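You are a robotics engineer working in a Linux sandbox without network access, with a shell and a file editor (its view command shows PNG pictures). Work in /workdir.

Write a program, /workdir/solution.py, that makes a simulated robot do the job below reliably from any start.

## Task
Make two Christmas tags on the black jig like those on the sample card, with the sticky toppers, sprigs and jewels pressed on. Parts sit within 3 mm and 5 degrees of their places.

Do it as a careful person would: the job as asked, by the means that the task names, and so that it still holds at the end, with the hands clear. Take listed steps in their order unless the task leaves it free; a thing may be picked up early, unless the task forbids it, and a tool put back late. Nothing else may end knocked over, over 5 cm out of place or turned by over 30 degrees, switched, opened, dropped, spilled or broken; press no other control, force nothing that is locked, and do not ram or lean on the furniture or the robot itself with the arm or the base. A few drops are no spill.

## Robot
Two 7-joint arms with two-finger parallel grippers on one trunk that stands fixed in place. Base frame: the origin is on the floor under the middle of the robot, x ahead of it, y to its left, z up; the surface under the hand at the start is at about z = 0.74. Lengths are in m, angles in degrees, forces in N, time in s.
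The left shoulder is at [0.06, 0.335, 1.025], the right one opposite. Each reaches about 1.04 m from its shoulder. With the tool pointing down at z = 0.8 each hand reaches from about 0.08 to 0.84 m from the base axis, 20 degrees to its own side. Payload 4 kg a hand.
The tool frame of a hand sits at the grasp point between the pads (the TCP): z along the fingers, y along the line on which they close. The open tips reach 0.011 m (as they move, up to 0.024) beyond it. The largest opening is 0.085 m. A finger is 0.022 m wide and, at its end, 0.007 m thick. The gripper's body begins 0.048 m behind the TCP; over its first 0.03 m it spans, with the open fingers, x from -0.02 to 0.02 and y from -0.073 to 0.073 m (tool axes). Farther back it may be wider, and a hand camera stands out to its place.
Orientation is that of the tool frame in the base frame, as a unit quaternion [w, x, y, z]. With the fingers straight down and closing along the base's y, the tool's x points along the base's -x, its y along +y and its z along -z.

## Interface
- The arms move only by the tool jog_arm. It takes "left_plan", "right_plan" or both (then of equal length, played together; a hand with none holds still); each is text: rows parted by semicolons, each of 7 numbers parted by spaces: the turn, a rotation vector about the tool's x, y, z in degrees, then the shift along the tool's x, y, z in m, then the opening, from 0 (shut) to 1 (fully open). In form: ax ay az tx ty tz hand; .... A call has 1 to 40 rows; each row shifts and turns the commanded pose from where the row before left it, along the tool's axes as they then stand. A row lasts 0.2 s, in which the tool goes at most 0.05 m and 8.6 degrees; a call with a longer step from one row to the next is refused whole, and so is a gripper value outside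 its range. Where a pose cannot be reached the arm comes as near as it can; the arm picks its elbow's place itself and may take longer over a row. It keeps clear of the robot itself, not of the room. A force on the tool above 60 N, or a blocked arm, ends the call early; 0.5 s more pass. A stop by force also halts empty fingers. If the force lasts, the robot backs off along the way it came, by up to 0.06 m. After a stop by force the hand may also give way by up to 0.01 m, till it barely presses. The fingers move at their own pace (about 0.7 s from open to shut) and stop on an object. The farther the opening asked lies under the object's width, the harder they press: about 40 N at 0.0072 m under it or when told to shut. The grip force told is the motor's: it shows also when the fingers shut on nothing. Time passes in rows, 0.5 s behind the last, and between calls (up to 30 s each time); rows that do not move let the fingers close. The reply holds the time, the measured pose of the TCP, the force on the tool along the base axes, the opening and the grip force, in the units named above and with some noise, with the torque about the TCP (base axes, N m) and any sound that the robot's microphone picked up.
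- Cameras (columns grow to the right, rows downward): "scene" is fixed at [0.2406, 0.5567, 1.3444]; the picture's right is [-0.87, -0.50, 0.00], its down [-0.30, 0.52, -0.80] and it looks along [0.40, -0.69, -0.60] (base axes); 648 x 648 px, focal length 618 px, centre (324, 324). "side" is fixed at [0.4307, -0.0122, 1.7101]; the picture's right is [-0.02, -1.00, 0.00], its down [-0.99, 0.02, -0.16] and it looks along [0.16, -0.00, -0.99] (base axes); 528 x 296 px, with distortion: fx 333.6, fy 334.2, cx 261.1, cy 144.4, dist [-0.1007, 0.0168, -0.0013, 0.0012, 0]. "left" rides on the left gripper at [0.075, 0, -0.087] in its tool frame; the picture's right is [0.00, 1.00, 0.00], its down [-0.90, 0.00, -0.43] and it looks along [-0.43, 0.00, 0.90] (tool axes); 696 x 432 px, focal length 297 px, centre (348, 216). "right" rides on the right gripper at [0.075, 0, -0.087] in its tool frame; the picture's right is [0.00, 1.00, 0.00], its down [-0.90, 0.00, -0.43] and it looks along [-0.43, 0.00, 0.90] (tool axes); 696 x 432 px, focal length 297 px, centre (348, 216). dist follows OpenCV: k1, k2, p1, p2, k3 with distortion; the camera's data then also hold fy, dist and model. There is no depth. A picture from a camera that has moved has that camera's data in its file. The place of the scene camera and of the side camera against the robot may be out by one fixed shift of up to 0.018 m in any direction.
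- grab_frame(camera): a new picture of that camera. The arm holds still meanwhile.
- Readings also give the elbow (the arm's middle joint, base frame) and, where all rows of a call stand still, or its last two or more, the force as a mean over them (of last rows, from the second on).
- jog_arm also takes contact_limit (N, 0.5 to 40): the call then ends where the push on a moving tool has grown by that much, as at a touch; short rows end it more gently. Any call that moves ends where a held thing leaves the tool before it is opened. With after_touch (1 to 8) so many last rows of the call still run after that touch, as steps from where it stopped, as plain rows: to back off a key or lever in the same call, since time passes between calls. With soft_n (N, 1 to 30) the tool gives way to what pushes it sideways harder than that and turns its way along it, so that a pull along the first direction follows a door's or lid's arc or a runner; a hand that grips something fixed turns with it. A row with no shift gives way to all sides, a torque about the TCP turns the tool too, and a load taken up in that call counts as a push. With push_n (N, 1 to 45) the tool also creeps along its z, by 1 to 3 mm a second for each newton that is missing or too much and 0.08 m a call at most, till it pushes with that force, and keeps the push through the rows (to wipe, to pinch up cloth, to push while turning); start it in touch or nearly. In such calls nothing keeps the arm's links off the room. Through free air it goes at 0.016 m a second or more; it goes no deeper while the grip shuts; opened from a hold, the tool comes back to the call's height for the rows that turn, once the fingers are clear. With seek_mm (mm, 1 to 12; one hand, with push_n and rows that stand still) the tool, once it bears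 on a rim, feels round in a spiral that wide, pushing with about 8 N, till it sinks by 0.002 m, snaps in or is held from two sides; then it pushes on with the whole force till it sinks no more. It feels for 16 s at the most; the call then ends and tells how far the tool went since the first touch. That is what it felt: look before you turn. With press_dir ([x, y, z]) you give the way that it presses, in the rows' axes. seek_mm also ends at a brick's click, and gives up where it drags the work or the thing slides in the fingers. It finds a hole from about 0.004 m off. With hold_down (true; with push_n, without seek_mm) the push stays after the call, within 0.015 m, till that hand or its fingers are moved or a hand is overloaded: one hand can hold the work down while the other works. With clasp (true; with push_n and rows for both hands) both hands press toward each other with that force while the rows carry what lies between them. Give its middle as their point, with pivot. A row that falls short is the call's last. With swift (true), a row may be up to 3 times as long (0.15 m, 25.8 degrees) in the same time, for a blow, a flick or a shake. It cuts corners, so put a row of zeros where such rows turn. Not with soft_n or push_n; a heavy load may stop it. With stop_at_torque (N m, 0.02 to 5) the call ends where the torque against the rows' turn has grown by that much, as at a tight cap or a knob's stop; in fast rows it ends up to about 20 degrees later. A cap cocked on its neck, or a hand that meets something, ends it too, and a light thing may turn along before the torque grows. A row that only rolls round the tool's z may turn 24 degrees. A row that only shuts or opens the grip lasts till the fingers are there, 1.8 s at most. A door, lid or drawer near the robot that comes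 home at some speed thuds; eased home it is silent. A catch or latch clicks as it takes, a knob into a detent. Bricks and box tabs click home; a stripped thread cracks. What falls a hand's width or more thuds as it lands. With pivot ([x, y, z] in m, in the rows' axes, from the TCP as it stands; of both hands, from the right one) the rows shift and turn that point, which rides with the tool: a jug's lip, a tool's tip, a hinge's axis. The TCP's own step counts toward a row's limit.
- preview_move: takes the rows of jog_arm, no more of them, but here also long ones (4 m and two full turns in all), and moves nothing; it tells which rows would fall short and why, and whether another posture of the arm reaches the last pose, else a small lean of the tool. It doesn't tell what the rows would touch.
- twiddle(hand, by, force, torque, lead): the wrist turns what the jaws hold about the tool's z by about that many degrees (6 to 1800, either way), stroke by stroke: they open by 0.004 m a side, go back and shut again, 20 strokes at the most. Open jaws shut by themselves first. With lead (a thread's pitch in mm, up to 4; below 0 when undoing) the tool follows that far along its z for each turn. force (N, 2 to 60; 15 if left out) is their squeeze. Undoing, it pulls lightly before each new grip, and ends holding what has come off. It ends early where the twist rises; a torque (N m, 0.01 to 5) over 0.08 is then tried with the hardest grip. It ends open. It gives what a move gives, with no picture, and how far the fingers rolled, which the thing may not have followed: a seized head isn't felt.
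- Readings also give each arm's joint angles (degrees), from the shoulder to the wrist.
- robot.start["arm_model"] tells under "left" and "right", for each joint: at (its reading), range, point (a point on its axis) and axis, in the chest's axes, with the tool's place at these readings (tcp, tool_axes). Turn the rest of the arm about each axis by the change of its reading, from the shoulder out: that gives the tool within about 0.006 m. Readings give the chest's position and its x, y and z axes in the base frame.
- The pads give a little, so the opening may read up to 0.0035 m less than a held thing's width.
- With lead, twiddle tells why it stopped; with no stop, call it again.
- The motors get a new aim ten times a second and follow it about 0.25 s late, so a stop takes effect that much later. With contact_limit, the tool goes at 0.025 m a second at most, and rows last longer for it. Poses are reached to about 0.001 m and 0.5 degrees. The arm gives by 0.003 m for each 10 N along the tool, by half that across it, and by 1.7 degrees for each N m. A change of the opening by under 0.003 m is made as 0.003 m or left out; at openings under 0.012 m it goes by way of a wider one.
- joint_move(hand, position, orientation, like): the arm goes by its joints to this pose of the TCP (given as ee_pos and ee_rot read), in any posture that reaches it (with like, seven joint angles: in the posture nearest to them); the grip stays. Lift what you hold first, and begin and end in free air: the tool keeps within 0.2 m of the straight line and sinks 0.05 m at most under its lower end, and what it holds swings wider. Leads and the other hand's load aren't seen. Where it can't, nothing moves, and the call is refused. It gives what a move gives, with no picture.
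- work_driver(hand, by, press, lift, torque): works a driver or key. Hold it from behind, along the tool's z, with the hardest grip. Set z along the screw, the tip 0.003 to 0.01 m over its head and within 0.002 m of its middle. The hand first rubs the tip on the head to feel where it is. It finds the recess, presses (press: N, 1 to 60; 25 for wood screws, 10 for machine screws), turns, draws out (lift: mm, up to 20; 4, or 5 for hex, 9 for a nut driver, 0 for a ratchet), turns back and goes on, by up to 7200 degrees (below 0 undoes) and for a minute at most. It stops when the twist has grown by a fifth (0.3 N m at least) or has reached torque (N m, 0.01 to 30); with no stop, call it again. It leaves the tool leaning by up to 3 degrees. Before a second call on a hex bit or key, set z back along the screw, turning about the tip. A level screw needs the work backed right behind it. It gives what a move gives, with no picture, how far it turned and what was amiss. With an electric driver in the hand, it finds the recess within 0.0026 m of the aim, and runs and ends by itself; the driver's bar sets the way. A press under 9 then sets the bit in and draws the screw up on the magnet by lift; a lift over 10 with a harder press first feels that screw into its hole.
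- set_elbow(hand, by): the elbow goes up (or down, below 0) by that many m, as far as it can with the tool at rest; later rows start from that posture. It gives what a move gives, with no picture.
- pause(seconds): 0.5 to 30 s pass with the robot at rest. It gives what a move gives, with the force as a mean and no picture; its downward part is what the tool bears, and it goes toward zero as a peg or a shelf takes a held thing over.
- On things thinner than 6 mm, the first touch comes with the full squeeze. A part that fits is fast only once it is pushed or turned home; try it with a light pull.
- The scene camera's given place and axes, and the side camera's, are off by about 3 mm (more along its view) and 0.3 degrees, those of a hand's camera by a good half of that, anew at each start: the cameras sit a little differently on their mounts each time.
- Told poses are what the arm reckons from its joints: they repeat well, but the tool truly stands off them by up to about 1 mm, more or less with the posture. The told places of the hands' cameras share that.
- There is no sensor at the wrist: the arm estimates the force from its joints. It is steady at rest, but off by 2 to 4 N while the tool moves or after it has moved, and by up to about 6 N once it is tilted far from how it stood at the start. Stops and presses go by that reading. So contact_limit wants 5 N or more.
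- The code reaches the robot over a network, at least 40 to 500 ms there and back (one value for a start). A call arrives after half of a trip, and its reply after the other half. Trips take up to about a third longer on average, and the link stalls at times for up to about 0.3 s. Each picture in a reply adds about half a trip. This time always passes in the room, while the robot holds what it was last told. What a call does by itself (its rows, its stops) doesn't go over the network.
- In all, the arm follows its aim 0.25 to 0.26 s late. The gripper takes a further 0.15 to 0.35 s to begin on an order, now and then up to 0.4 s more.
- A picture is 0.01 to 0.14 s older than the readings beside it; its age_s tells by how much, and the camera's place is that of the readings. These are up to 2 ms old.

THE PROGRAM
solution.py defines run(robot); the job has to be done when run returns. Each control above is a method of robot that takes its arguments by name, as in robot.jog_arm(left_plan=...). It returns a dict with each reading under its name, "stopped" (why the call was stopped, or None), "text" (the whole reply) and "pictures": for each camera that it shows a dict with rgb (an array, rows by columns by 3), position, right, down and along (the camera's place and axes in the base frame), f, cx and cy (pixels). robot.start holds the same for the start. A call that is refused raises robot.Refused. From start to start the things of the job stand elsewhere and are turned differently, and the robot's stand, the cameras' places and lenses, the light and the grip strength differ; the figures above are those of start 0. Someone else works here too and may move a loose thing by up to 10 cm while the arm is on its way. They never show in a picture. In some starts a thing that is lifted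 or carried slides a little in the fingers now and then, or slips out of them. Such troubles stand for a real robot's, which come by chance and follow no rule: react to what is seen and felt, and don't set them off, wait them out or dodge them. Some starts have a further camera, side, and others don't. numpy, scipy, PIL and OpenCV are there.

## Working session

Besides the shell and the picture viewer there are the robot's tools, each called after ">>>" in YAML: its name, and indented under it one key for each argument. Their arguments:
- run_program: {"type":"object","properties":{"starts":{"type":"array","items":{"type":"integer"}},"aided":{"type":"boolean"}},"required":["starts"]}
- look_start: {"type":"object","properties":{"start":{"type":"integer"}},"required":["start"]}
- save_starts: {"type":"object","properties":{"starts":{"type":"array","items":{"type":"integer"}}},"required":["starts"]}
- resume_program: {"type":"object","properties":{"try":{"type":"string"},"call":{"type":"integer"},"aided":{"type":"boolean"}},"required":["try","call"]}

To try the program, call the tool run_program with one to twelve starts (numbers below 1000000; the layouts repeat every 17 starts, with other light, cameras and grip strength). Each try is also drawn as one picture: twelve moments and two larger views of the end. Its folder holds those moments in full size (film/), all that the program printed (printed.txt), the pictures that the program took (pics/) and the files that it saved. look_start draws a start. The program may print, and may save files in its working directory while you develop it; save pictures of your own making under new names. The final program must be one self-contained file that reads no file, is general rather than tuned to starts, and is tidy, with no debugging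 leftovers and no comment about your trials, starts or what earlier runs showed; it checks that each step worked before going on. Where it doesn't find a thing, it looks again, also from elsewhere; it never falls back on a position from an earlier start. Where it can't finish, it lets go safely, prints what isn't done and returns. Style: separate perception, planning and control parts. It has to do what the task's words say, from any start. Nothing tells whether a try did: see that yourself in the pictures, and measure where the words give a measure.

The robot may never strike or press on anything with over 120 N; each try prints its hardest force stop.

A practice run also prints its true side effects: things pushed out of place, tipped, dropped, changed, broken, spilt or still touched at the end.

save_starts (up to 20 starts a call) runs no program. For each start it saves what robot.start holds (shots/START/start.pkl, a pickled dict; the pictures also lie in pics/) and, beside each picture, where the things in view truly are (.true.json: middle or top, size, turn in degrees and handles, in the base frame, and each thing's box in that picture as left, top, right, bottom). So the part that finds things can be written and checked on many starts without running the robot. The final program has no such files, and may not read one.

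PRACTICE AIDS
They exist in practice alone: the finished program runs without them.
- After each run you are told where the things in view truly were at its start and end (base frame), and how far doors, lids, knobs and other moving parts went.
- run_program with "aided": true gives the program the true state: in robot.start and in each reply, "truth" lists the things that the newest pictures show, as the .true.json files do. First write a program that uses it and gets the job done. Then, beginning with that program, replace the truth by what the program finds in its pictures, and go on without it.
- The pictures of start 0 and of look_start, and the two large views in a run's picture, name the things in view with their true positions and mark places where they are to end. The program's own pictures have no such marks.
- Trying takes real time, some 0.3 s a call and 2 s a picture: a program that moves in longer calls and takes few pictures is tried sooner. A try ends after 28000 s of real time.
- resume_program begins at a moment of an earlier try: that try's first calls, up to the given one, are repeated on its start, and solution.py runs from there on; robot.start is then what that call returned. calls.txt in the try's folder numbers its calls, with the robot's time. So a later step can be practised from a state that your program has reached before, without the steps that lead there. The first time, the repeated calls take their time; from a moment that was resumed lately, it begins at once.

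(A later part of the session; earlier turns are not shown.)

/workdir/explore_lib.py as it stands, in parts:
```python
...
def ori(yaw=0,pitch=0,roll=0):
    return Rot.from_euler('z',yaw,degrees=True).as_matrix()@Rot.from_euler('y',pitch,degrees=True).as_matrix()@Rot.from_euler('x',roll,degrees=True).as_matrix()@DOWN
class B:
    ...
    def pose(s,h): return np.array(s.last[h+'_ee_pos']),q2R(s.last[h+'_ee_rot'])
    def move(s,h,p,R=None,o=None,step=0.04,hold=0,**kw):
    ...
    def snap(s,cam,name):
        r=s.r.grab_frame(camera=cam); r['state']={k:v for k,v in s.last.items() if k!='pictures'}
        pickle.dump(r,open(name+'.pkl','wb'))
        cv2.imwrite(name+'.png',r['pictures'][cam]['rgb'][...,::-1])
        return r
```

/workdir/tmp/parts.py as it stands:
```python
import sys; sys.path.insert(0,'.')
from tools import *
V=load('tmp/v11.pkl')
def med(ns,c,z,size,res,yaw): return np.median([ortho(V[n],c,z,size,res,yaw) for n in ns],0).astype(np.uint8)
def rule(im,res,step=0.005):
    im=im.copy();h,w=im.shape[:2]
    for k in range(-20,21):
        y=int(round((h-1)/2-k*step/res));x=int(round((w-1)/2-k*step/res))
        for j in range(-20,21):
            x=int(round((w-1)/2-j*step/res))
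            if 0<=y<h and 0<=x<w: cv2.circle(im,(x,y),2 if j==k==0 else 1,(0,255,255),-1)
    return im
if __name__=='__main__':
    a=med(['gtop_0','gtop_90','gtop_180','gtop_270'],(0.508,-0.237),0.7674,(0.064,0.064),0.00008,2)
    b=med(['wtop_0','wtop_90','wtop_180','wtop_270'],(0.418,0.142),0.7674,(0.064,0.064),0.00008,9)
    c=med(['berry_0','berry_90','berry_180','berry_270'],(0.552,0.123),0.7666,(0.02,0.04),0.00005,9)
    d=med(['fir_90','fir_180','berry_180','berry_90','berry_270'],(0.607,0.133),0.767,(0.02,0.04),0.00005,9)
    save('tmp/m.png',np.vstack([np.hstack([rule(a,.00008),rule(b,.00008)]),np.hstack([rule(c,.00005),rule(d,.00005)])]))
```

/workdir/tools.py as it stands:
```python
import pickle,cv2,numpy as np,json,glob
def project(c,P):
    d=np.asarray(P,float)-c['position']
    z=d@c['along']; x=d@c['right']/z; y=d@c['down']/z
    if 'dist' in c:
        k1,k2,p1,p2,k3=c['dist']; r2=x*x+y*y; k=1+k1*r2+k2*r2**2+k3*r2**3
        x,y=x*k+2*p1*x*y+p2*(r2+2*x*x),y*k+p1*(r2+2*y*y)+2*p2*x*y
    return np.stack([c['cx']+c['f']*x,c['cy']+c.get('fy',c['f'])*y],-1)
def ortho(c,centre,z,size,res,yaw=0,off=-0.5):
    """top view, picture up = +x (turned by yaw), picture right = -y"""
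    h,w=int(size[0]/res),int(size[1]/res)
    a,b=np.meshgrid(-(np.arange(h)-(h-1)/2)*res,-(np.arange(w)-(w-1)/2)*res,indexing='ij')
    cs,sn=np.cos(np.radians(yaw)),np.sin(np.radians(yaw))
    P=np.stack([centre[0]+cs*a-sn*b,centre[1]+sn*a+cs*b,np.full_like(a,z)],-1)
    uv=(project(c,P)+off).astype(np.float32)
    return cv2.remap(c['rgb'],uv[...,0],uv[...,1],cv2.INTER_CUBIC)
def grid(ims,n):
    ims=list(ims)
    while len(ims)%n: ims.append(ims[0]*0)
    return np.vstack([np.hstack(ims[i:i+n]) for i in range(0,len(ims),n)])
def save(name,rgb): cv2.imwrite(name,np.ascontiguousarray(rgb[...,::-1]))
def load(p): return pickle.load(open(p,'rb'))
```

View /workdir/tmp/m.png

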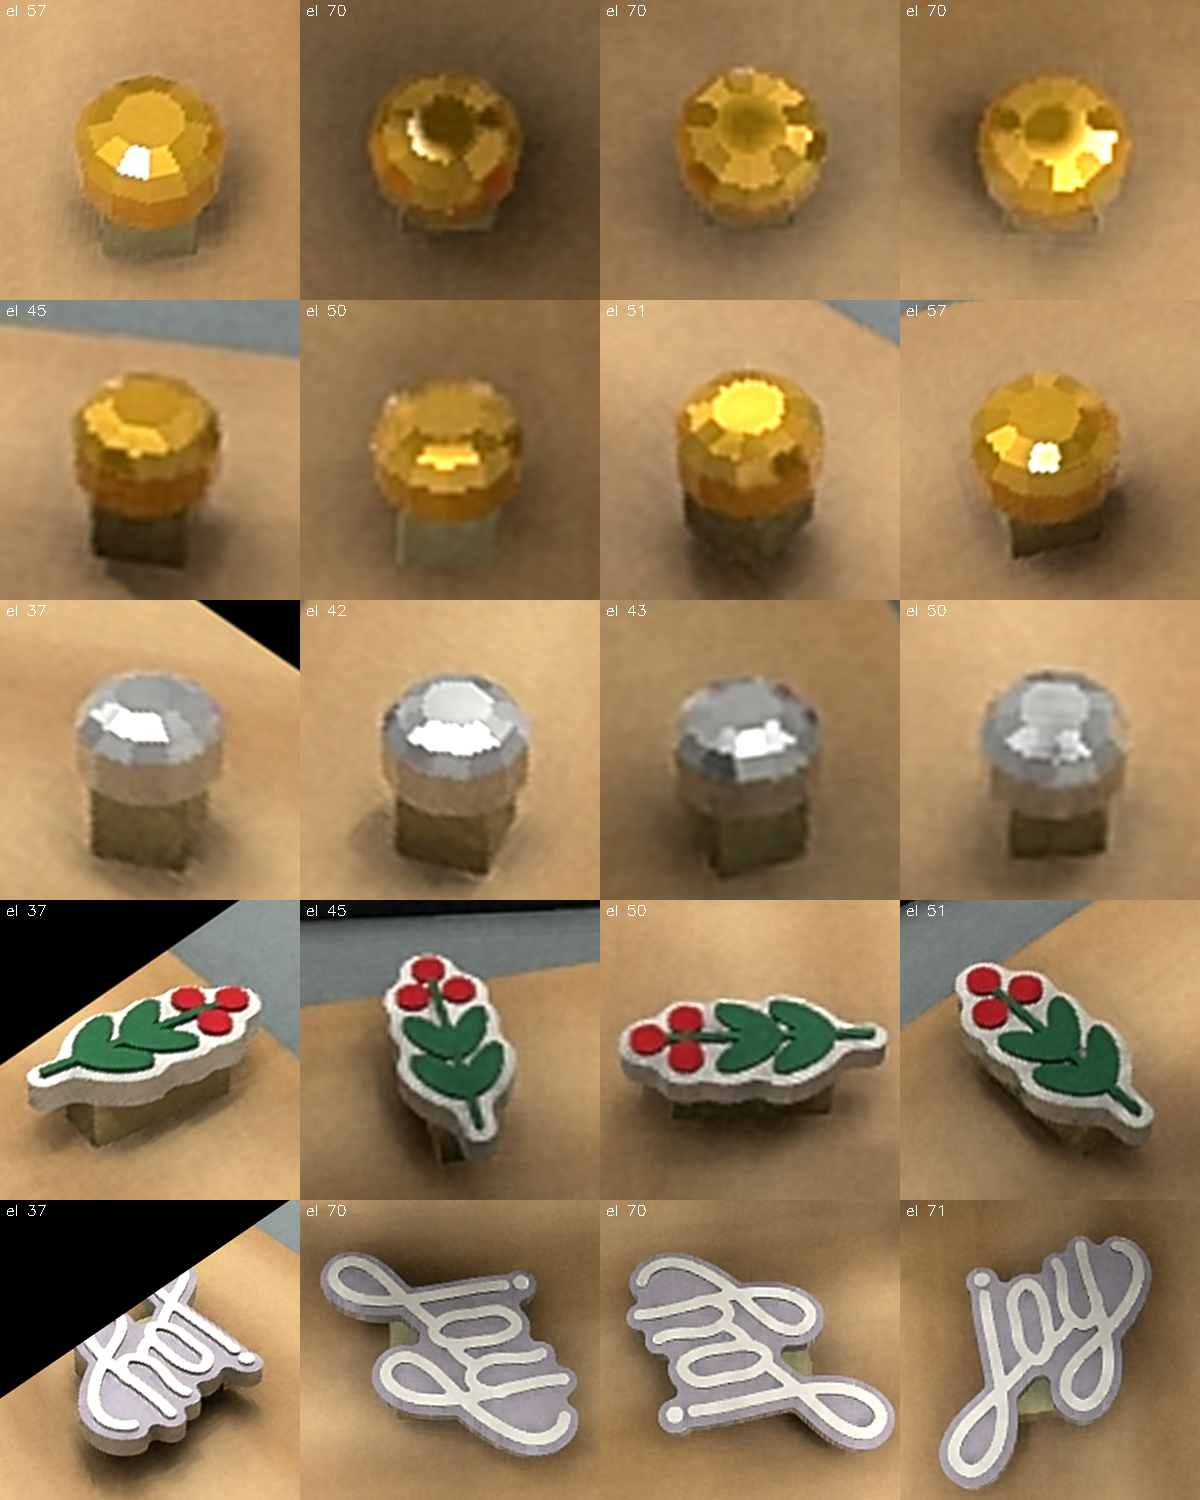

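View /workdir/tmp/m2.png

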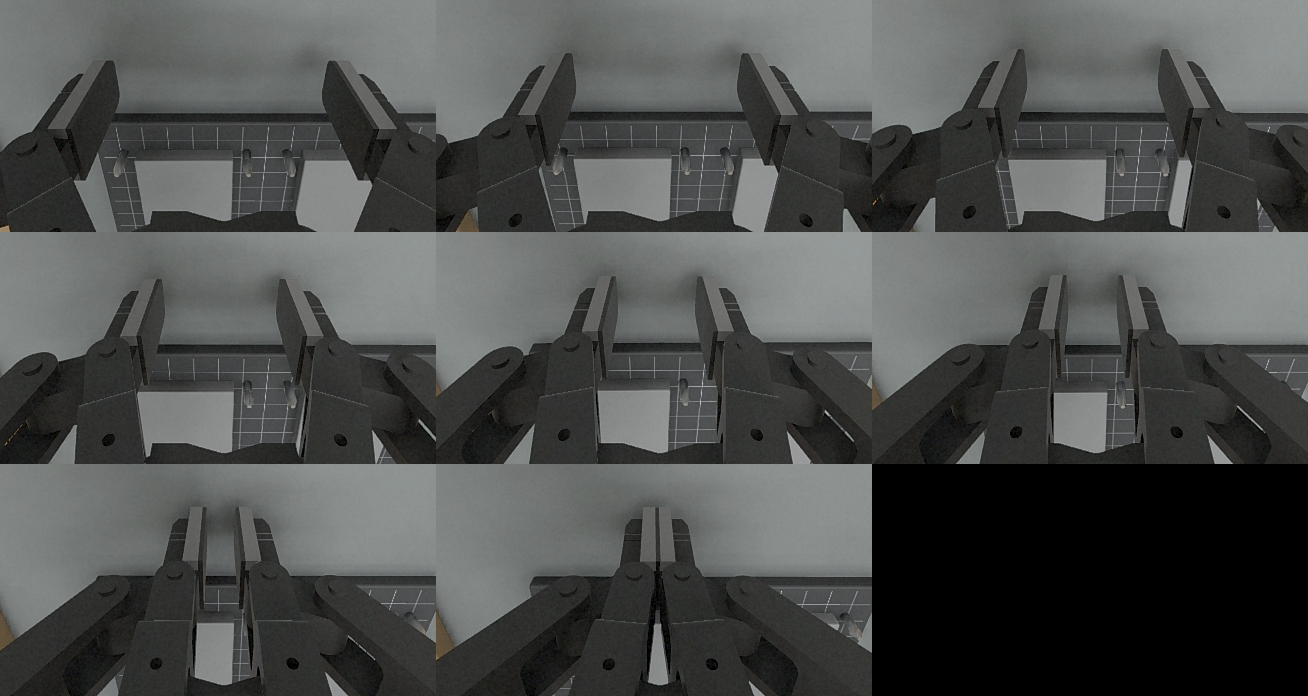

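```bash
cd /workdir; cat explore_lib.py > solution.py; cat >> solution.py <<'EOF'
def run(robot):
    b=B(robot); H='right'
    b.move('left',[0.35,0.52,1.05],ori())
    b.move(H,[0.55,-0.1,0.85],ori())
    def raw(txt,**k):
        p0=np.array(b.last[H+'_ee_pos']); r=robot.jog_arm(right_plan=txt,**k); b.last=r
        print(txt[:60],'->',((np.array(r[H+'_ee_pos'])-[0.55,-0.1,0.85])*1e3).round(1),r[H+'_ee_rot'],r[H+'_wrist_force'],r['clock'])
    for i in range(2): raw('0 0 0 0 0 0 1')
    for i in range(3):
        raw('0 0 0 0.02 0 0 1'); raw('0 0 0 -0.02 0 0 1')
    for i in range(2):
        raw('0 0 0 0 0 0.02 1'); raw('0 0 0 0 0 -0.02 1')
    for i in range(5): raw('0 0 0 0.0003 0 0 1')
    for i in range(5): raw('0 0 0 -0.0003 0 0 1')
    for i in range(3): raw('0 0 0 0 0 0.0003 1')
    for i in range(3): raw('0 0 0 0 0 -0.0003 1')
    for i in range(3):
        raw('0 0 0 0.02 0 0 1;0 0 0 0 0 0 1;0 0 0 0 0 0 1;0 0 0 0 0 0 1'); raw('0 0 0 -0.02 0 0 1;0 0 0 0 0 0 1;0 0 0 0 0 0 1;0 0 0 0 0 0 1')
    for i in range(2):
        raw(';'.join(['0 0 0 0 0 0.002 1']*5)); raw(';'.join(['0 0 0 0 0 -0.002 1']*5))
    for t in ['0 0 0 -0.1 0 0 1','0 0 0 -0.3 0 0 1;0 0 0 0.3 0 0 1','0 0 -90 0 0 0 1','0 0 90 0 0 0 1;0 0 0 0 0 0.05 1']:
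        r=robot.preview_move(right_plan=t); print(t,{k:v for k,v in r.items()})
    print([m for m in dir(robot) if not m.startswith('_')])
    # tag grip
    R=ori(2)
    b.move(H,[0.659,-0.264,0.82],R,o=0.066/0.085)
    b.move(H,[0.659,-0.264,0.7585+0.0195],R,step=0.01); b.snap(H,'pre')
    for w in [0.061,0.057,0.054]:
        b.move(H,b.pose(H)[0],None,o=w/0.085,hold=4)
    b.move(H,[0.659,-0.264,0.80],R,step=0.01); b.snap(H,'held')
    b.move(H,[0.525,-0.068,0.80],ori(0)); b.move(H,[0.525,-0.068,0.785],ori(0)); r=b.snap(H,'over')
    print([t for t in r['truth'] if 'burgundy tag' in t['name']])
    b.move(H,[0.525,-0.068,0.768],ori(0),step=0.002,contact_limit=6); print(b.last['text'])
    b.snap(H,'down')
    b.move(H,b.pose(H)[0],None,o=0.066/0.085,hold=4)
    b.move(H,[0.525,-0.068,0.82],ori(0),step=0.01); r=b.snap(H,'after')
    print([t for t in r['truth'] if 'burgundy tag' in t['name']])
EOF
```

```text
(no output)
```

>>> run_program:
  starts: [11]
  aided: true

```text
start 11: the program ran to its end; ended at 60 s after 60 calls; force stops 0; side effects: none; picture: runs/005_start11/film.png
truly, at the start (base frame, m): thick rainbow tag middle [0.561, 0.198, 0.763], turned -81.0 degrees; white joy topper middle [0.418, 0.142, 0.765], turned -81.0 degrees; fir sprig middle [0.607, 0.133, 0.765], turned -81.0 degrees; berry sprig middle [0.552, 0.123, 0.765], turned -81.0 degrees; silver jewel middle [0.498, 0.114, 0.765], turned -81.0 degrees; thick burgundy tag middle [0.659, -0.264, 0.763], turned -88.0 degrees; gold joy topper middle [0.508, -0.237, 0.765], turned -88.0 degrees; gold jewel middle [0.691, -0.19, 0.765], turned -88.0 degrees; gold jewel middle [0.636, -0.192, 0.765], turned -88.0 degrees; gold jewel middle [0.581, -0.194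, 0.765], turned -88.0 degrees; red album page middle [0.509, 0.33, 0.757], turned -90.0 degrees; letter s block middle [0.495, -0.34, 0.752], turned -85.0 degrees; burgundy trimmings board middle [0.593, -0.234, 0.751], turned -88.0 degrees; letter x block middle [0.575, -0.34, 0.752], turned -93.0 degrees; rainbow trimmings board middle [0.502, 0.155, 0.751], turned -81.0 degrees; gold album cover middle [0.595, 0.33, 0.757], turned -90.0 degrees
truly, at the end (base frame, m): thick rainbow tag middle [0.561, 0.198, 0.763], turned -81.0 degrees; white joy topper middle [0.418, 0.142, 0.765], turned -81.0 degrees; fir sprig middle [0.607, 0.133, 0.765], turned -81.0 degrees; berry sprig middle [0.552, 0.123, 0.765], turned -81.0 degrees; silver jewel middle [0.498, 0.114, 0.765], turned -81.0 degrees; thick burgundy tag middle [0.525, -0.068, 0.757], turned -90.0 degrees; gold joy topper middle [0.508, -0.237, 0.765], turned -88.0 degrees; gold jewel middle [0.691, -0.19, 0.765], turned -88.0 degrees; gold jewel middle [0.636, -0.192, 0.765], turned -88.0 degrees; gold jewel middle [0.581, -0.194, 0.765], turned -88.0 degrees; sample card middle [0.685, -0.025, 0.745], turned -90.0 degrees; burgundy trimmings board middle [0.593, -0.234, 0.751], turned -88.0 degrees; rainbow trimmings board middle [0.502, 0.155, 0.751], turned -81.0 degrees; letter s block middle [0.495, -0.34, 0.752], turned -85.0 degrees; letter x block middle [0.575, -0.34, 0.752], turned -93.0 degrees; letter e block middle [0.655, -0.34, 0.752], turned -95.0 degrees
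.778 ] err mm [ 1.  -0.2  0.1] rot [0. 0. 0.] F [-0.8, -1.5, -0.3] w 0.0612 0.0 None t 46.1 []
right to [ 0.6597 -0.2655  0.7781] err mm [-1.1  0.4  0. ] rot [0. 0. 0.] F [-0.7, -1.7, -0.9] w 0.0581 1.4 None t 47.6 []
right to [ 0.6586 -0.2651  0.7781] err mm [0.  0.  0.1] rot [0. 0. 0.] F [-0.7, -1.7, -0.6] w 0.0581 16.1 None t 49.6 []
right to [ 0.659 -0.264  0.8  ] err mm [ 1.1 -0.6  0. ] rot [-0.12  0.46 -0.05] F [-0.3, -1.3, -1.1] w 0.0581 16.2 None t 50.7 []
right to [ 0.525 -0.068  0.8  ] err mm [-1.1 -0.5  0.9] rot [ 0.11 -0.11  0.11] F [-0.4, -1.3, 0.1] w 0.0581 16.8 None t 52.5 []
right to [ 0.525 -0.068  0.785] err mm [ 0.7  0.5 -1. ] rot [0.23 0.   0.23] F [-1.2, -2.4, 1.6] w 0.0581 16.1 None t 53.3 []
[{'name': 'thick burgundy tag', 'centre': [0.525, -0.068, 0.769], 'size': [0.058, 0.106, 0.002], 'yaw': -90.0, 'tilt': 0, 'foot_top_z': [0.767, 0.77]}]
right to [ 0.525 -0.068  0.768] err mm [-0.2  0.5  4.2] rot [-0.11 -0.23  0.11] F [-1.5, -1.9, 2.0] w 0.0581 16.4 stopped in row 9 (right hand): the force on the tool changed by as much as was asked; the commanded pose now lies on the row's line, as far along as the tool got t 55.9 []
clock: 55.9
left_ee_pos: [0.3507, 0.52, 1.05]
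left_ee_rot: [0.0, 0.0, 1.0, 0.0]
left_wrist_force: [0.8, 1.5, 0.9]
left_moment: [-0.22, 0.05, -0.05]
left_grip_width: 0.0852
left_grip_force: 0.0
left_joint angles: [-92.4, 32.7, -93.4, 97.9, 32.7, 85.1, 175.4]
left_elbow: [0.038, 0.5512, 1.382]
right_ee_pos: [0.5248, -0.0675, 0.7722]
right_ee_rot: [0.002, -0.001, 1.0, -0.001]
right_wrist_force: [-1.5, -1.9, 2.0]
right_moment: [0.28, -0.14, 0.04]
right_grip_width: 0.0581
right_grip_force: 16.4
right_joint angles: [4.3, 58.4, -47.2, 86.4, 48.5, 56.9, 114.8]
right_elbow: [0.416, -0.3109, 1.2491]
right joints allow a turn about the tool's z of: [360.0, -70.0]
chest position: [-0.0002, -0.0, 1.0248]
chest axes: [[1.0, 0.0, 0.0], [0.0, 1.0, 0.0], [0.0, 0.0, 1.0]]
stopped in row 9 (right hand): the force on the tool changed by as much as was asked; the commanded pose now lies on the row's line, as far along as the tool got
right to [ 0.5248 -0.0675  0.7722] err mm [-0.1 -0.1  0. ] rot [ 0.11 -0.11  0.  ] F [-1.5, -1.7, 1.0] w 0.066 0.1 None t 58.0 []
right to [ 0.525 -0.068  0.82 ] err mm [ 0.3 -0.3  0.9] rot [-0.23  0.11 -0.34] F [-1.0, -0.8, -1.6] w 0.066 0.0 None t 59.7 []
[{'name': 'thick burgundy tag', 'centre': [0.525, -0.068, 0.757], 'size': [0.058, 0.106, 0.002], 'yaw': -90.0, 'tilt': 0, 'foot_top_z': [0.756, 0.758]}]
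```

```bash
cd /workdir; cat runs/005*/printed.txt | cut -c1-900
```

```text
left to [0.35 0.52 1.05] err mm [0.4 0.4 0.1] rot [-0.23 -0.23  0.  ] F [0.4, 1.7, 1.3] w 0.0852 0.2 None t 2.3 []
right to [ 0.55 -0.1   0.85] err mm [ 0.7  0.3 -0.6] rot [-0.11  0.11  0.  ] F [-3.0, -1.6, 0.4] w 0.0852 0.0 None t 4.2 []
0 0 0 0 0 0 1 -> [ 0.6 -0.4 -0.4] [0.0, 0.0, 1.0, 0.001] [-2.9, -1.6, 0.3] 5.0
0 0 0 0 0 0 1 -> [ 0.6 -0.5 -0.3] [0.0, 0.0, 1.0, 0.001] [-3.0, -1.5, 0.2] 5.8
0 0 0 0.02 0 0 1 -> [-19.4  -0.8   0.3] [0.002, 0.0, 1.0, 0.0] [-0.1, 1.1, -1.4] 6.5
0 0 0 -0.02 0 0 1 -> [ 0.5 -0.7 -0.4] [-0.001, 0.0, 1.0, 0.001] [-1.6, -1.0, -0.1] 7.3
0 0 0 0.02 0 0 1 -> [-19.4  -0.5   0.4] [0.002, 0.0, 1.0, 0.0] [0.2, -0.8, 0.0] 8.0
0 0 0 -0.02 0 0 1 -> [ 0.2 -1.1 -0.3] [0.0, 0.0, 1.0, 0.0] [-1.8, -1.5, 1.1] 8.9
0 0 0 0.02 0 0 1 -> [-19.5  -1.4  -0.2] [0.001, 0.0, 1.0, 0.0] [-0.4, -0.2, 0.4] 9.6
0 0 0 -0.02 0 0 1 -> [-0.6 -0.5 -0.4] [-0.001, 0.0, 1.0, 0.001] [-2.4, -0.3, -0.1] 10.4
0 0 0 0 0 0.02 1 -> [  0.   -0.4 -20.3] [0.0, -0.001, 1.0, 0.0] [-2.3, -0.3, 0.4] 11.1
0 0 0 0 0 -0.02 1 -> [ 0.3 -0.3  0.2] [0.001, 0.0, 1.0, 0.001] [-0.5, -0.8, -0.6] 11.9
0 0 0 0 0 0.02 1 -> [  0.3  -0.3 -20. ] [0.0, 0.0, 1.0, 0.0] [-0.7, -2.2, 0.5] 12.6
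0 0 0 0 0 -0.02 1 -> [0.5 0.  0.4] [0.001, 0.0, 1.0, 0.001] [-0.2, -1.3, -0.4] 13.4
0 0 0 0.0003 0 0 1 -> [ 0.3 -0.1 -0.6] [0.0, 0.0, 1.0, 0.001] [-0.5, -1.5, -0.1] 14.1
0 0 0 0.0003 0 0 1 -> [ 0.3 -0.1 -0.6] [0.0, 0.0, 1.0, 0.001] [-0.5, -1.5, -0.1] 14.8
0 0 0 0.0003 0 0 1 -> [-0.2 -0.8 -0.3] [0.0, 0.0, 1.0, 0.001] [-0.7, -1.2, 0.2] 15.6
0 0 0 0.0003 0 0 1 -> [-1.1 -0.5 -0.2] [0.0, 0.0, 1.0, 0.0] [-0.7, -1.6, 0.2] 16.3
0 0 0 0.0003 0 0 1 -> [-1.  -0.6 -0.3] [0.0, 0.0, 1.0, 0.001] [-0.7, -1.6, 0.2] 17.1
0 0 0 -0.0003 0 0 1 -> [-1.1 -0.6 -0.3] [0.0, 0.0, 1.0, 0.001] [-0.7, -1.6, 0.2] 17.8
0 0 0 -0.0003 0 0 1 -> [-1.  -0.6 -0.3] [0.0, 0.0, 1.0, 0.001] [-0.6, -1.7, 0.2] 18.6
0 0 0 -0.0003 0 0 1 -> [ 0.  -1.  -0.5] [0.0, 0.0, 1.0, 0.001] [-0.6, -1.9, -0.1] 19.3
0 0 0 -0.0003 0 0 1 -> [-0.1 -1.  -0.5] [0.0, 0.0, 1.0, 0.001] [-0.6, -1.8, -0.1] 20.0
0 0 0 -0.0003 0 0 1 -> [ 0.3 -0.7 -0.3] [0.0, 0.0, 1.0, 0.001] [-0.4, -1.7, -0.3] 20.8
0 0 0 0 0 0.0003 1 -> [ 0.4 -0.6 -0.2] [0.0, 0.0, 1.0, 0.001] [-0.6, -1.8, 0.1] 21.5
0 0 0 0 0 0.0003 1 -> [ 0.5 -0.7 -1.1] [0.0, 0.0, 1.0, 0.0] [-0.7, -1.8, 0.7] 22.3
0 0 0 0 0 0.0003 1 -> [ 0.5 -0.7 -1.1] [0.0, 0.0, 1.0, 0.001] [-0.7, -1.8, 0.8] 23.0
0 0 0 0 0 -0.0003 1 -> [ 0.5 -0.7 -1. ] [0.0, 0.0, 1.0, 0.001] [-0.7, -1.8, 0.7] 23.8
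0 0 0 0 0 -0.0003 1 -> [ 0.5 -0.7 -1. ] [0.0, 0.0, 1.0, 0.001] [-0.8, -1.8, 0.7] 24.5
0 0 0 0 0 -0.0003 1 -> [ 0.4 -0.5  0.2] [0.0, 0.0, 1.0, 0.001] [-1.1, -1.0, 0.5] 25.2
0 0 0 0.02 0 0 1;0 0 0 0 0 0 1;0 0 0 0 0 0 1;0 0 0 0 0 0 1 -> [-19.3  -0.2   0. ] [0.0, 0.0, 1.0, 0.001] [0.1, -1.6, -0.5] 26.6
0 0 0 -0.02 0 0 1;0 0 0 0 0 0 1;0 0 0 0 0 0 1;0 0 0 0 0 0 1 -> [-0.1 -0.9 -0.3] [0.0, 0.0, 1.0, 0.001] [-1.7, 0.0, -0.5] 27.9
0 0 0 0.02 0 0 1;0 0 0 0 0 0 1;0 0 0 0 0 0 1;0 0 0 0 0 0 1 -> [-19.5  -0.3  -0.6] [0.0, 0.0, 1.0, 0.001] [1.1, -0.6, 0.3] 29.3
0 0 0 -0.02 0 0 1;0 0 0 0 0 0 1;0 0 0 0 0 0 1;0 0 0 0 0 0 1 -> [ 0.3 -0.3 -0.7] [0.0, 0.0, 1.0, 0.0] [-0.6, -1.1, 1.7] 30.6
0 0 0 0.02 0 0 1;0 0 0 0 0 0 1;0 0 0 0 0 0 1;0 0 0 0 0 0 1 -> [-19.6  -0.5  -0.1] [0.0, 0.0, 1.0, 0.001] [0.2, -0.4, -0.1] 32.0
0 0 0 -0.02 0 0 1;0 0 0 0 0 0 1;0 0 0 0 0 0 1;0 0 0 0 0 0 1 -> [ 0.2 -0.5 -0.3] [0.0, 0.0, 1.0, 0.0] [-2.2, -0.4, 0.5] 33.3
0 0 0 0 0 0.002 1;0 0 0 0 0 0.002 1;0 0 0 0 0 0.002 1;0 0 0  -> [  0.3  -0.8 -10.5] [0.0, 0.0, 1.0, 0.0] [-2.0, -0.3, 1.1] 34.8
0 0 0 0 0 -0.002 1;0 0 0 0 0 -0.002 1;0 0 0 0 0 -0.002 1;0 0 -> [ 0.6 -0.3  0.2] [0.001, 0.0, 1.0, 0.001] [-1.8, -0.3, -1.9] 36.4
0 0 0 0 0 0.002 1;0 0 0 0 0 0.002 1;0 0 0 0 0 0.002 1;0 0 0  -> [  0.   -0.3 -10.6] [0.0, -0.001, 1.0, 0.0] [-1.3, -0.5, 1.0] 37.9
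0 0 0 0 0 -0.002 1;0 0 0 0 0 -0.002 1;0 0 0 0 0 -0.002 1;0 0 -> [ 0.2 -0.4  0. ] [0.0, 0.0, 1.0, 0.001] [-1.3, -0.7, -1.7] 39.5
0 0 0 -0.1 0 0 1 {'stopped': None, 'text': 'every row is in reach', 'every row is in reach': '', 'truth': [{'name': 'thick rainbow tag', 'centre': [0.561, 0.198, 0.763], 'size': [0.058, 0.106, 0.002], 'yaw': -81.0, 'tilt': 0, 'foot_top_z': [0.762, 0.764]}, {'name': 'white joy topper', 'centre': [0.418, 0.142, 0.765], 'size': [0.049, 0.052, 0.005], 'yaw': -81.0, 'tilt': 0, 'foot_top_z': [0.762, 0.767]}, {'name': 'fir sprig', 'centre': [0.607, 0.133, 0.765], 'size': [0.034, 0.016, 0.005], 'yaw': -81.0, 'tilt': 0, 'foot_top_z': [0.762, 0.767]}, {'name': 'berry sprig', 'centre': [0.552, 0.123, 0.765], 'size': [0.035, 0.015, 0.005], 'yaw': -81.0, 'tilt': 0, 'foot_top_z': [0.762, 0.767]}, {'name': 'silver jewel', 'centre': [0.498, 0.114, 0.765], 'size': [0.012, 0.012, 0.006], 'yaw': -81.0, 'tilt': 0, 'foot_top_z': [0.762, 0.769]}, {'name': 'thick burgundy tag', 'centre': [0.659, -0.264, 0.763]
0 0 0 -0.3 0 0 1;0 0 0 0.3 0 0 1 {'stopped': None, 'text': 'right hand would fall short: row 1, 2 (row 1: joint 4 at its end (1 is at the shoulder); short by 0.102 m and 0.0 degrees; another posture of the arm reaches the last pose)', 'right hand would fall short': 'row 1, 2 (row 1: joint 4 at its end (1 is at the shoulder); short by 0.102 m and 0.0 degrees; another posture of the arm reaches the last pose)', 'truth': [{'name': 'thick rainbow tag', 'centre': [0.561, 0.198, 0.763], 'size': [0.058, 0.106, 0.002], 'yaw': -81.0, 'tilt': 0, 'foot_top_z': [0.762, 0.764]}, {'name': 'white joy topper', 'centre': [0.418, 0.142, 0.765], 'size': [0.049, 0.052, 0.005], 'yaw': -81.0, 'tilt': 0, 'foot_top_z': [0.762, 0.767]}, {'name': 'fir sprig', 'centre': [0.607, 0.133, 0.765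], 'size': [0.034, 0.016, 0.005], 'yaw': -81.0, 'tilt': 0, 'foot_top_z': [0.762, 0.767]}, {'name': 'berry sprig', 'centre': [0
0 0 -90 0 0 0 1 {'stopped': None, 'text': 'right hand would fall short: row 1 (row 1: joint 7 at its end (1 is at the shoulder); short by 0.0 m and 19.0 degrees; another posture of the arm reaches the last pose)', 'right hand would fall short': 'row 1 (row 1: joint 7 at its end (1 is at the shoulder); short by 0.0 m and 19.0 degrees; another posture of the arm reaches the last pose)', 'truth': [{'name': 'thick rainbow tag', 'centre': [0.561, 0.198, 0.763], 'size': [0.058, 0.106, 0.002], 'yaw': -81.0, 'tilt': 0, 'foot_top_z': [0.762, 0.764]}, {'name': 'white joy topper', 'centre': [0.418, 0.142, 0.765], 'size': [0.049, 0.052, 0.005], 'yaw': -81.0, 'tilt': 0, 'foot_top_z': [0.762, 0.767]}, {'name': 'fir sprig', 'centre': [0.607, 0.133, 0.765], 'size': [0.034, 0.016, 0.005], 'yaw': -81.0, 'tilt': 0, 'foot_top_z': [0.762, 0.767]}, {'name': 'berry sprig', 'centre': [0.552, 0.123, 0.765], 'siz
0 0 90 0 0 0 1;0 0 0 0 0 0.05 1 {'stopped': None, 'text': 'every row is in reach', 'every row is in reach': '', 'truth': [{'name': 'thick rainbow tag', 'centre': [0.561, 0.198, 0.763], 'size': [0.058, 0.106, 0.002], 'yaw': -81.0, 'tilt': 0, 'foot_top_z': [0.762, 0.764]}, {'name': 'white joy topper', 'centre': [0.418, 0.142, 0.765], 'size': [0.049, 0.052, 0.005], 'yaw': -81.0, 'tilt': 0, 'foot_top_z': [0.762, 0.767]}, {'name': 'fir sprig', 'centre': [0.607, 0.133, 0.765], 'size': [0.034, 0.016, 0.005], 'yaw': -81.0, 'tilt': 0, 'foot_top_z': [0.762, 0.767]}, {'name': 'berry sprig', 'centre': [0.552, 0.123, 0.765], 'size': [0.035, 0.015, 0.005], 'yaw': -81.0, 'tilt': 0, 'foot_top_z': [0.762, 0.767]}, {'name': 'silver jewel', 'centre': [0.498, 0.114, 0.765], 'size':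 [0.012, 0.012, 0.006], 'yaw': -81.0, 'tilt': 0, 'foot_top_z': [0.762, 0.769]}, {'name': 'thick burgundy tag', 'centre': [0.659,
['Refused', 'start']
right to [ 0.659 -0.264  0.82 ] err mm [0.1 1.1 0.3] rot [-0.34 -0.01 -0.05] F [-1.4, -0.6, -0.4] w 0.0665 0.1 None t 42.0 []
right to [ 0.659 -0.264  0.778] err mm [-0.3 -1.3  0. ] rot [ 0.12 -0.23 -0.05] F [-1.8, -0.8, 0.6] w 0.0665 0.0 None t 44.2 []
right to [ 0.6587 -0.2653  0.778 ] err mm [ 1.  -0.2  0.1] rot [0. 0. 0.] F [-0.8, -1.5, -0.3] w 0.0612 0.0 None t 46.1 []
right to [ 0.6597 -0.2655  0.7781] err mm [-1.1  0.4  0. ] rot [0. 0. 0.] F [-0.7, -1.7, -0.9] w 0.0581 1.4 None t 47.6 []
right to [ 0.6586 -0.2651  0.7781] err mm [0.  0.  0.1] rot [0. 0. 0.] F [-0.7, -1.7, -0.6] w 0.0581 16.1 None t 49.6 []
right to [ 0.659 -0.264  0.8  ] err mm [ 1.1 -0.6  0. ] rot [-0.12  0.46 -0.05] F [-0.3, -1.3, -1.1] w 0.0581 16.2 None t 50.7 []
right to [ 0.525 -0.068  0.8  ] err mm [-1.1 -0.5  0.9] rot [ 0.11 -0.11  0.11] F [-0.4, -1.3, 0.1] w 0.0581 16.8 None t 52.5 []
right to [ 0.525 -0.068  0.785] err mm [ 0.7  0.5 -1. ] rot [0.23 0.   0.23] F [-1.2, -2.4, 1.6] w 0.0581 16.1 None t 53.3 []
[{'name': 'thick burgundy tag', 'centre': [0.525, -0.068, 0.769], 'size': [0.058, 0.106, 0.002], 'yaw': -90.0, 'tilt': 0, 'foot_top_z': [0.767, 0.77]}]
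right to [ 0.525 -0.068  0.768] err mm [-0.2  0.5  4.2] rot [-0.11 -0.23  0.11] F [-1.5, -1.9, 2.0] w 0.0581 16.4 stopped in row 9 (right hand): the force on the tool changed by as much as was asked; the commanded pose now lies on the row's line, as far along as the tool got t 55.9 []
clock: 55.9
left_ee_pos: [0.3507, 0.52, 1.05]
left_ee_rot: [0.0, 0.0, 1.0, 0.0]
left_wrist_force: [0.8, 1.5, 0.9]
left_moment: [-0.22, 0.05, -0.05]
left_grip_width: 0.0852
left_grip_force: 0.0
left_joint angles: [-92.4, 32.7, -93.4, 97.9, 32.7, 85.1, 175.4]
left_elbow: [0.038, 0.5512, 1.382]
right_ee_pos: [0.5248, -0.0675, 0.7722]
right_ee_rot: [0.002, -0.001, 1.0, -0.001]
right_wrist_force: [-1.5, -1.9, 2.0]
right_moment: [0.28, -0.14, 0.04]
right_grip_width: 0.0581
right_grip_force: 16.4
right_joint angles: [4.3, 58.4, -47.2, 86.4, 48.5, 56.9, 114.8]
right_elbow: [0.416, -0.3109, 1.2491]
right joints allow a turn about the tool's z of: [360.0, -70.0]
chest position: [-0.0002, -0.0, 1.0248]
chest axes: [[1.0, 0.0, 0.0], [0.0, 1.0, 0.0], [0.0, 0.0, 1.0]]
stopped in row 9 (right hand): the force on the tool changed by as much as was asked; the commanded pose now lies on the row's line, as far along as the tool got
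right to [ 0.5248 -0.0675  0.7722] err mm [-0.1 -0.1  0. ] rot [ 0.11 -0.11  0.  ] F [-1.5, -1.7, 1.0] w 0.066 0.1 None t 58.0 []
right to [ 0.525 -0.068  0.82 ] err mm [ 0.3 -0.3  0.9] rot [-0.23  0.11 -0.34] F [-1.0, -0.8, -1.6] w 0.066 0.0 None t 59.7 []
[{'name': 'thick burgundy tag', 'centre': [0.525, -0.068, 0.757], 'size': [0.058, 0.106, 0.002], 'yaw': -90.0, 'tilt': 0, 'foot_top_z': [0.756, 0.758]}]
```

```bash
cd /workdir; cat > tmp/fitdraw.py <<'EOF'
import sys; sys.path.insert(0,'.'); sys.path.insert(0,'tmp')
from parts import *
from scipy.interpolate import CubicSpline
from scipy.spatial import cKDTree
from scipy.optimize import least_squares
from scipy import ndimage as ndi
def spline(p,n=12):
    p=np.array(p,float)
    if len(p)==1: return p
    t=np.r_[0,np.cumsum(np.linalg.norm(np.diff(p,axis=0),axis=1)**.5)]
    return CubicSpline(t,p,bc_type='natural')(np.linspace(0,t[-1],40*len(p)))
res=0.16
def coords(im,res):
    h,w=im.shape[:2]; a,b=np.meshgrid(-(np.arange(h)-(h-1)/2)*res,-(np.arange(w)-(w-1)/2)*res,indexing='ij'); return np.stack([a,b],-1)
W=med(['wtop_0','wtop_90','wtop_180','wtop_270'],(0.418,0.142),0.7674,(0.064,0.064),res/1e3,9).astype(float)
px=lambda L:[((399.5-v)*.08,(1199.5-u)*.08) for u,v in L]
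S=[px([(1040,189)]),
 px([(1042,238),(1052,400),(1060,540),(1040,650),(970,700),(928,650),(975,570),(1060,505),(1145,435)]),
 px([(1165,440),(1122,390),(1113,290),(1157,218),(1198,300),(1200,390),(1165,440)]),
 px([(1205,395),(1260,345)]),
 px([(1247,165),(1255,210),(1254,310),(1295,357),(1338,300)]),
 px([(1322,120),(1325,220),(1347,380),(1332,510),(1265,573),(1222,515),(1285,425),(1345,385),(1440,280),(1467,190),(1420,132)])]
G=coords(W,res).reshape(-1,2); g=W.mean(2).ravel()
def unpack(x):
    o=[];i=0
    for s in S: o.append(x[i:i+2*len(s)].reshape(-1,2)); i+=2*len(s)
    return o
def sd(st,P,r,rd):
    d=cKDTree(np.vstack([spline(s) for s in st[1:]])).query(P)[0]-r
    return np.minimum(d,np.linalg.norm(P-st[0][0],axis=1)-rd)
x0=np.concatenate([np.ravel(s) for s in S])
sel=sd(unpack(x0),G,1.12,1.7)<0.9
lo,hi=np.percentile(g[sel],[12,85]);t=np.clip((g[sel]-lo)/(hi-lo),0,1)
def f(x): return np.r_[1/(1+np.exp(sd(unpack(x),G[sel],x[-2],x[-1])/0.12))-t,0.3*(x[:-2]-x0)]
r=least_squares(f,np.r_[x0,1.12,1.7],diff_step=None,max_nfev=25)
st=unpack(r.x);print(r.x[-2:],np.std(r.fun))
for s in st: print([tuple(map(float,p)) for p in s.round(1)])
m=(sd(st,G,*r.x[-2:])).reshape(W.shape[:2])
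out=[]
for border,cl in [(1.6,1.6),(1.6,2.4)]:
    b=ndi.binary_fill_holes(m<border+cl); b=ndi.distance_transform_edt(b)*res>cl+res/2
    im=cv2.resize((W*1.5).clip(0,255).astype(np.uint8),None,fx=2,fy=2)
    for mm,col in [(m<0,(255,0,0)),(b,(0,255,0))]:
        c,_=cv2.findContours(cv2.resize(mm.astype(np.float32),None,fx=2,fy=2).round().astype(np.uint8),cv2.RETR_LIST,cv2.CHAIN_APPROX_NONE);cv2.drawContours(im,c,-1,col,1)
    out.append(im)
    P=G[b.ravel()];print(P.min(0),P.max(0),P.mean(0))
save('tmp/m.png',np.hstack(out))
for nm,ns,c,z,yaw in [('b',['btag_0','btag_90','btag_180','btag_270'],(0.659,-0.264),0.764,2),('r',['rtag_90','rtag_180'],(0.561,0.198),0.764,9)]:
    save(f'tmp/tag{nm}.png',np.hstack([rule((ortho(V[n],c,z,(0.116,0.068),0.00018,yaw)*1.5).clip(0,255).astype(np.uint8),.00018) for n in (ns+ns)[:4]]))
save('tmp/m2.png',np.vstack([cv2.imread(f'tmp/tag{n}.png')[...,::-1] for n in 'br']))
EOF
python3 tmp/fitdraw.py
```

```text
[1.15624104 1.70087141] 0.14095287792344247
[(16.8, 12.8)]
[(13.0, 12.6), (3.2, 12.1), (-10.9, 11.1), (-20.7, 13.6), (-23.9, 18.6), (-20.4, 21.6), (-14.5, 18.4), (-9.8, 12.6), (-2.5, 4.4)]
[(-3.0, 3.7), (-2.3, 5.0), (12.6, 6.0), (13.9, 2.1), (5.8, 0.0), (-1.0, 0.5), (-3.2, 2.5)]
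[(0.7, -1.3), (4.0, -4.8)]
[(18.7, -3.8), (15.3, -4.5), (6.8, -4.4), (3.5, -8.0), (6.9, -11.3)]
[(22.3, -9.8), (16.3, -9.9), (2.5, -11.7), (-10.4, -9.7), (-13.7, -4.6), (-9.4, -1.9), (-2.3, -7.4), (0.4, -10.9), (12.3, -20.8), (19.5, -20.3), (21.3, -17.7)]
[-26.64 -24.08] [24.88 24.24] [ 2.01581379 -0.36562554]
[-26.64 -24.08] [24.88 24.24] [ 2.0793933  -0.36241332]
```

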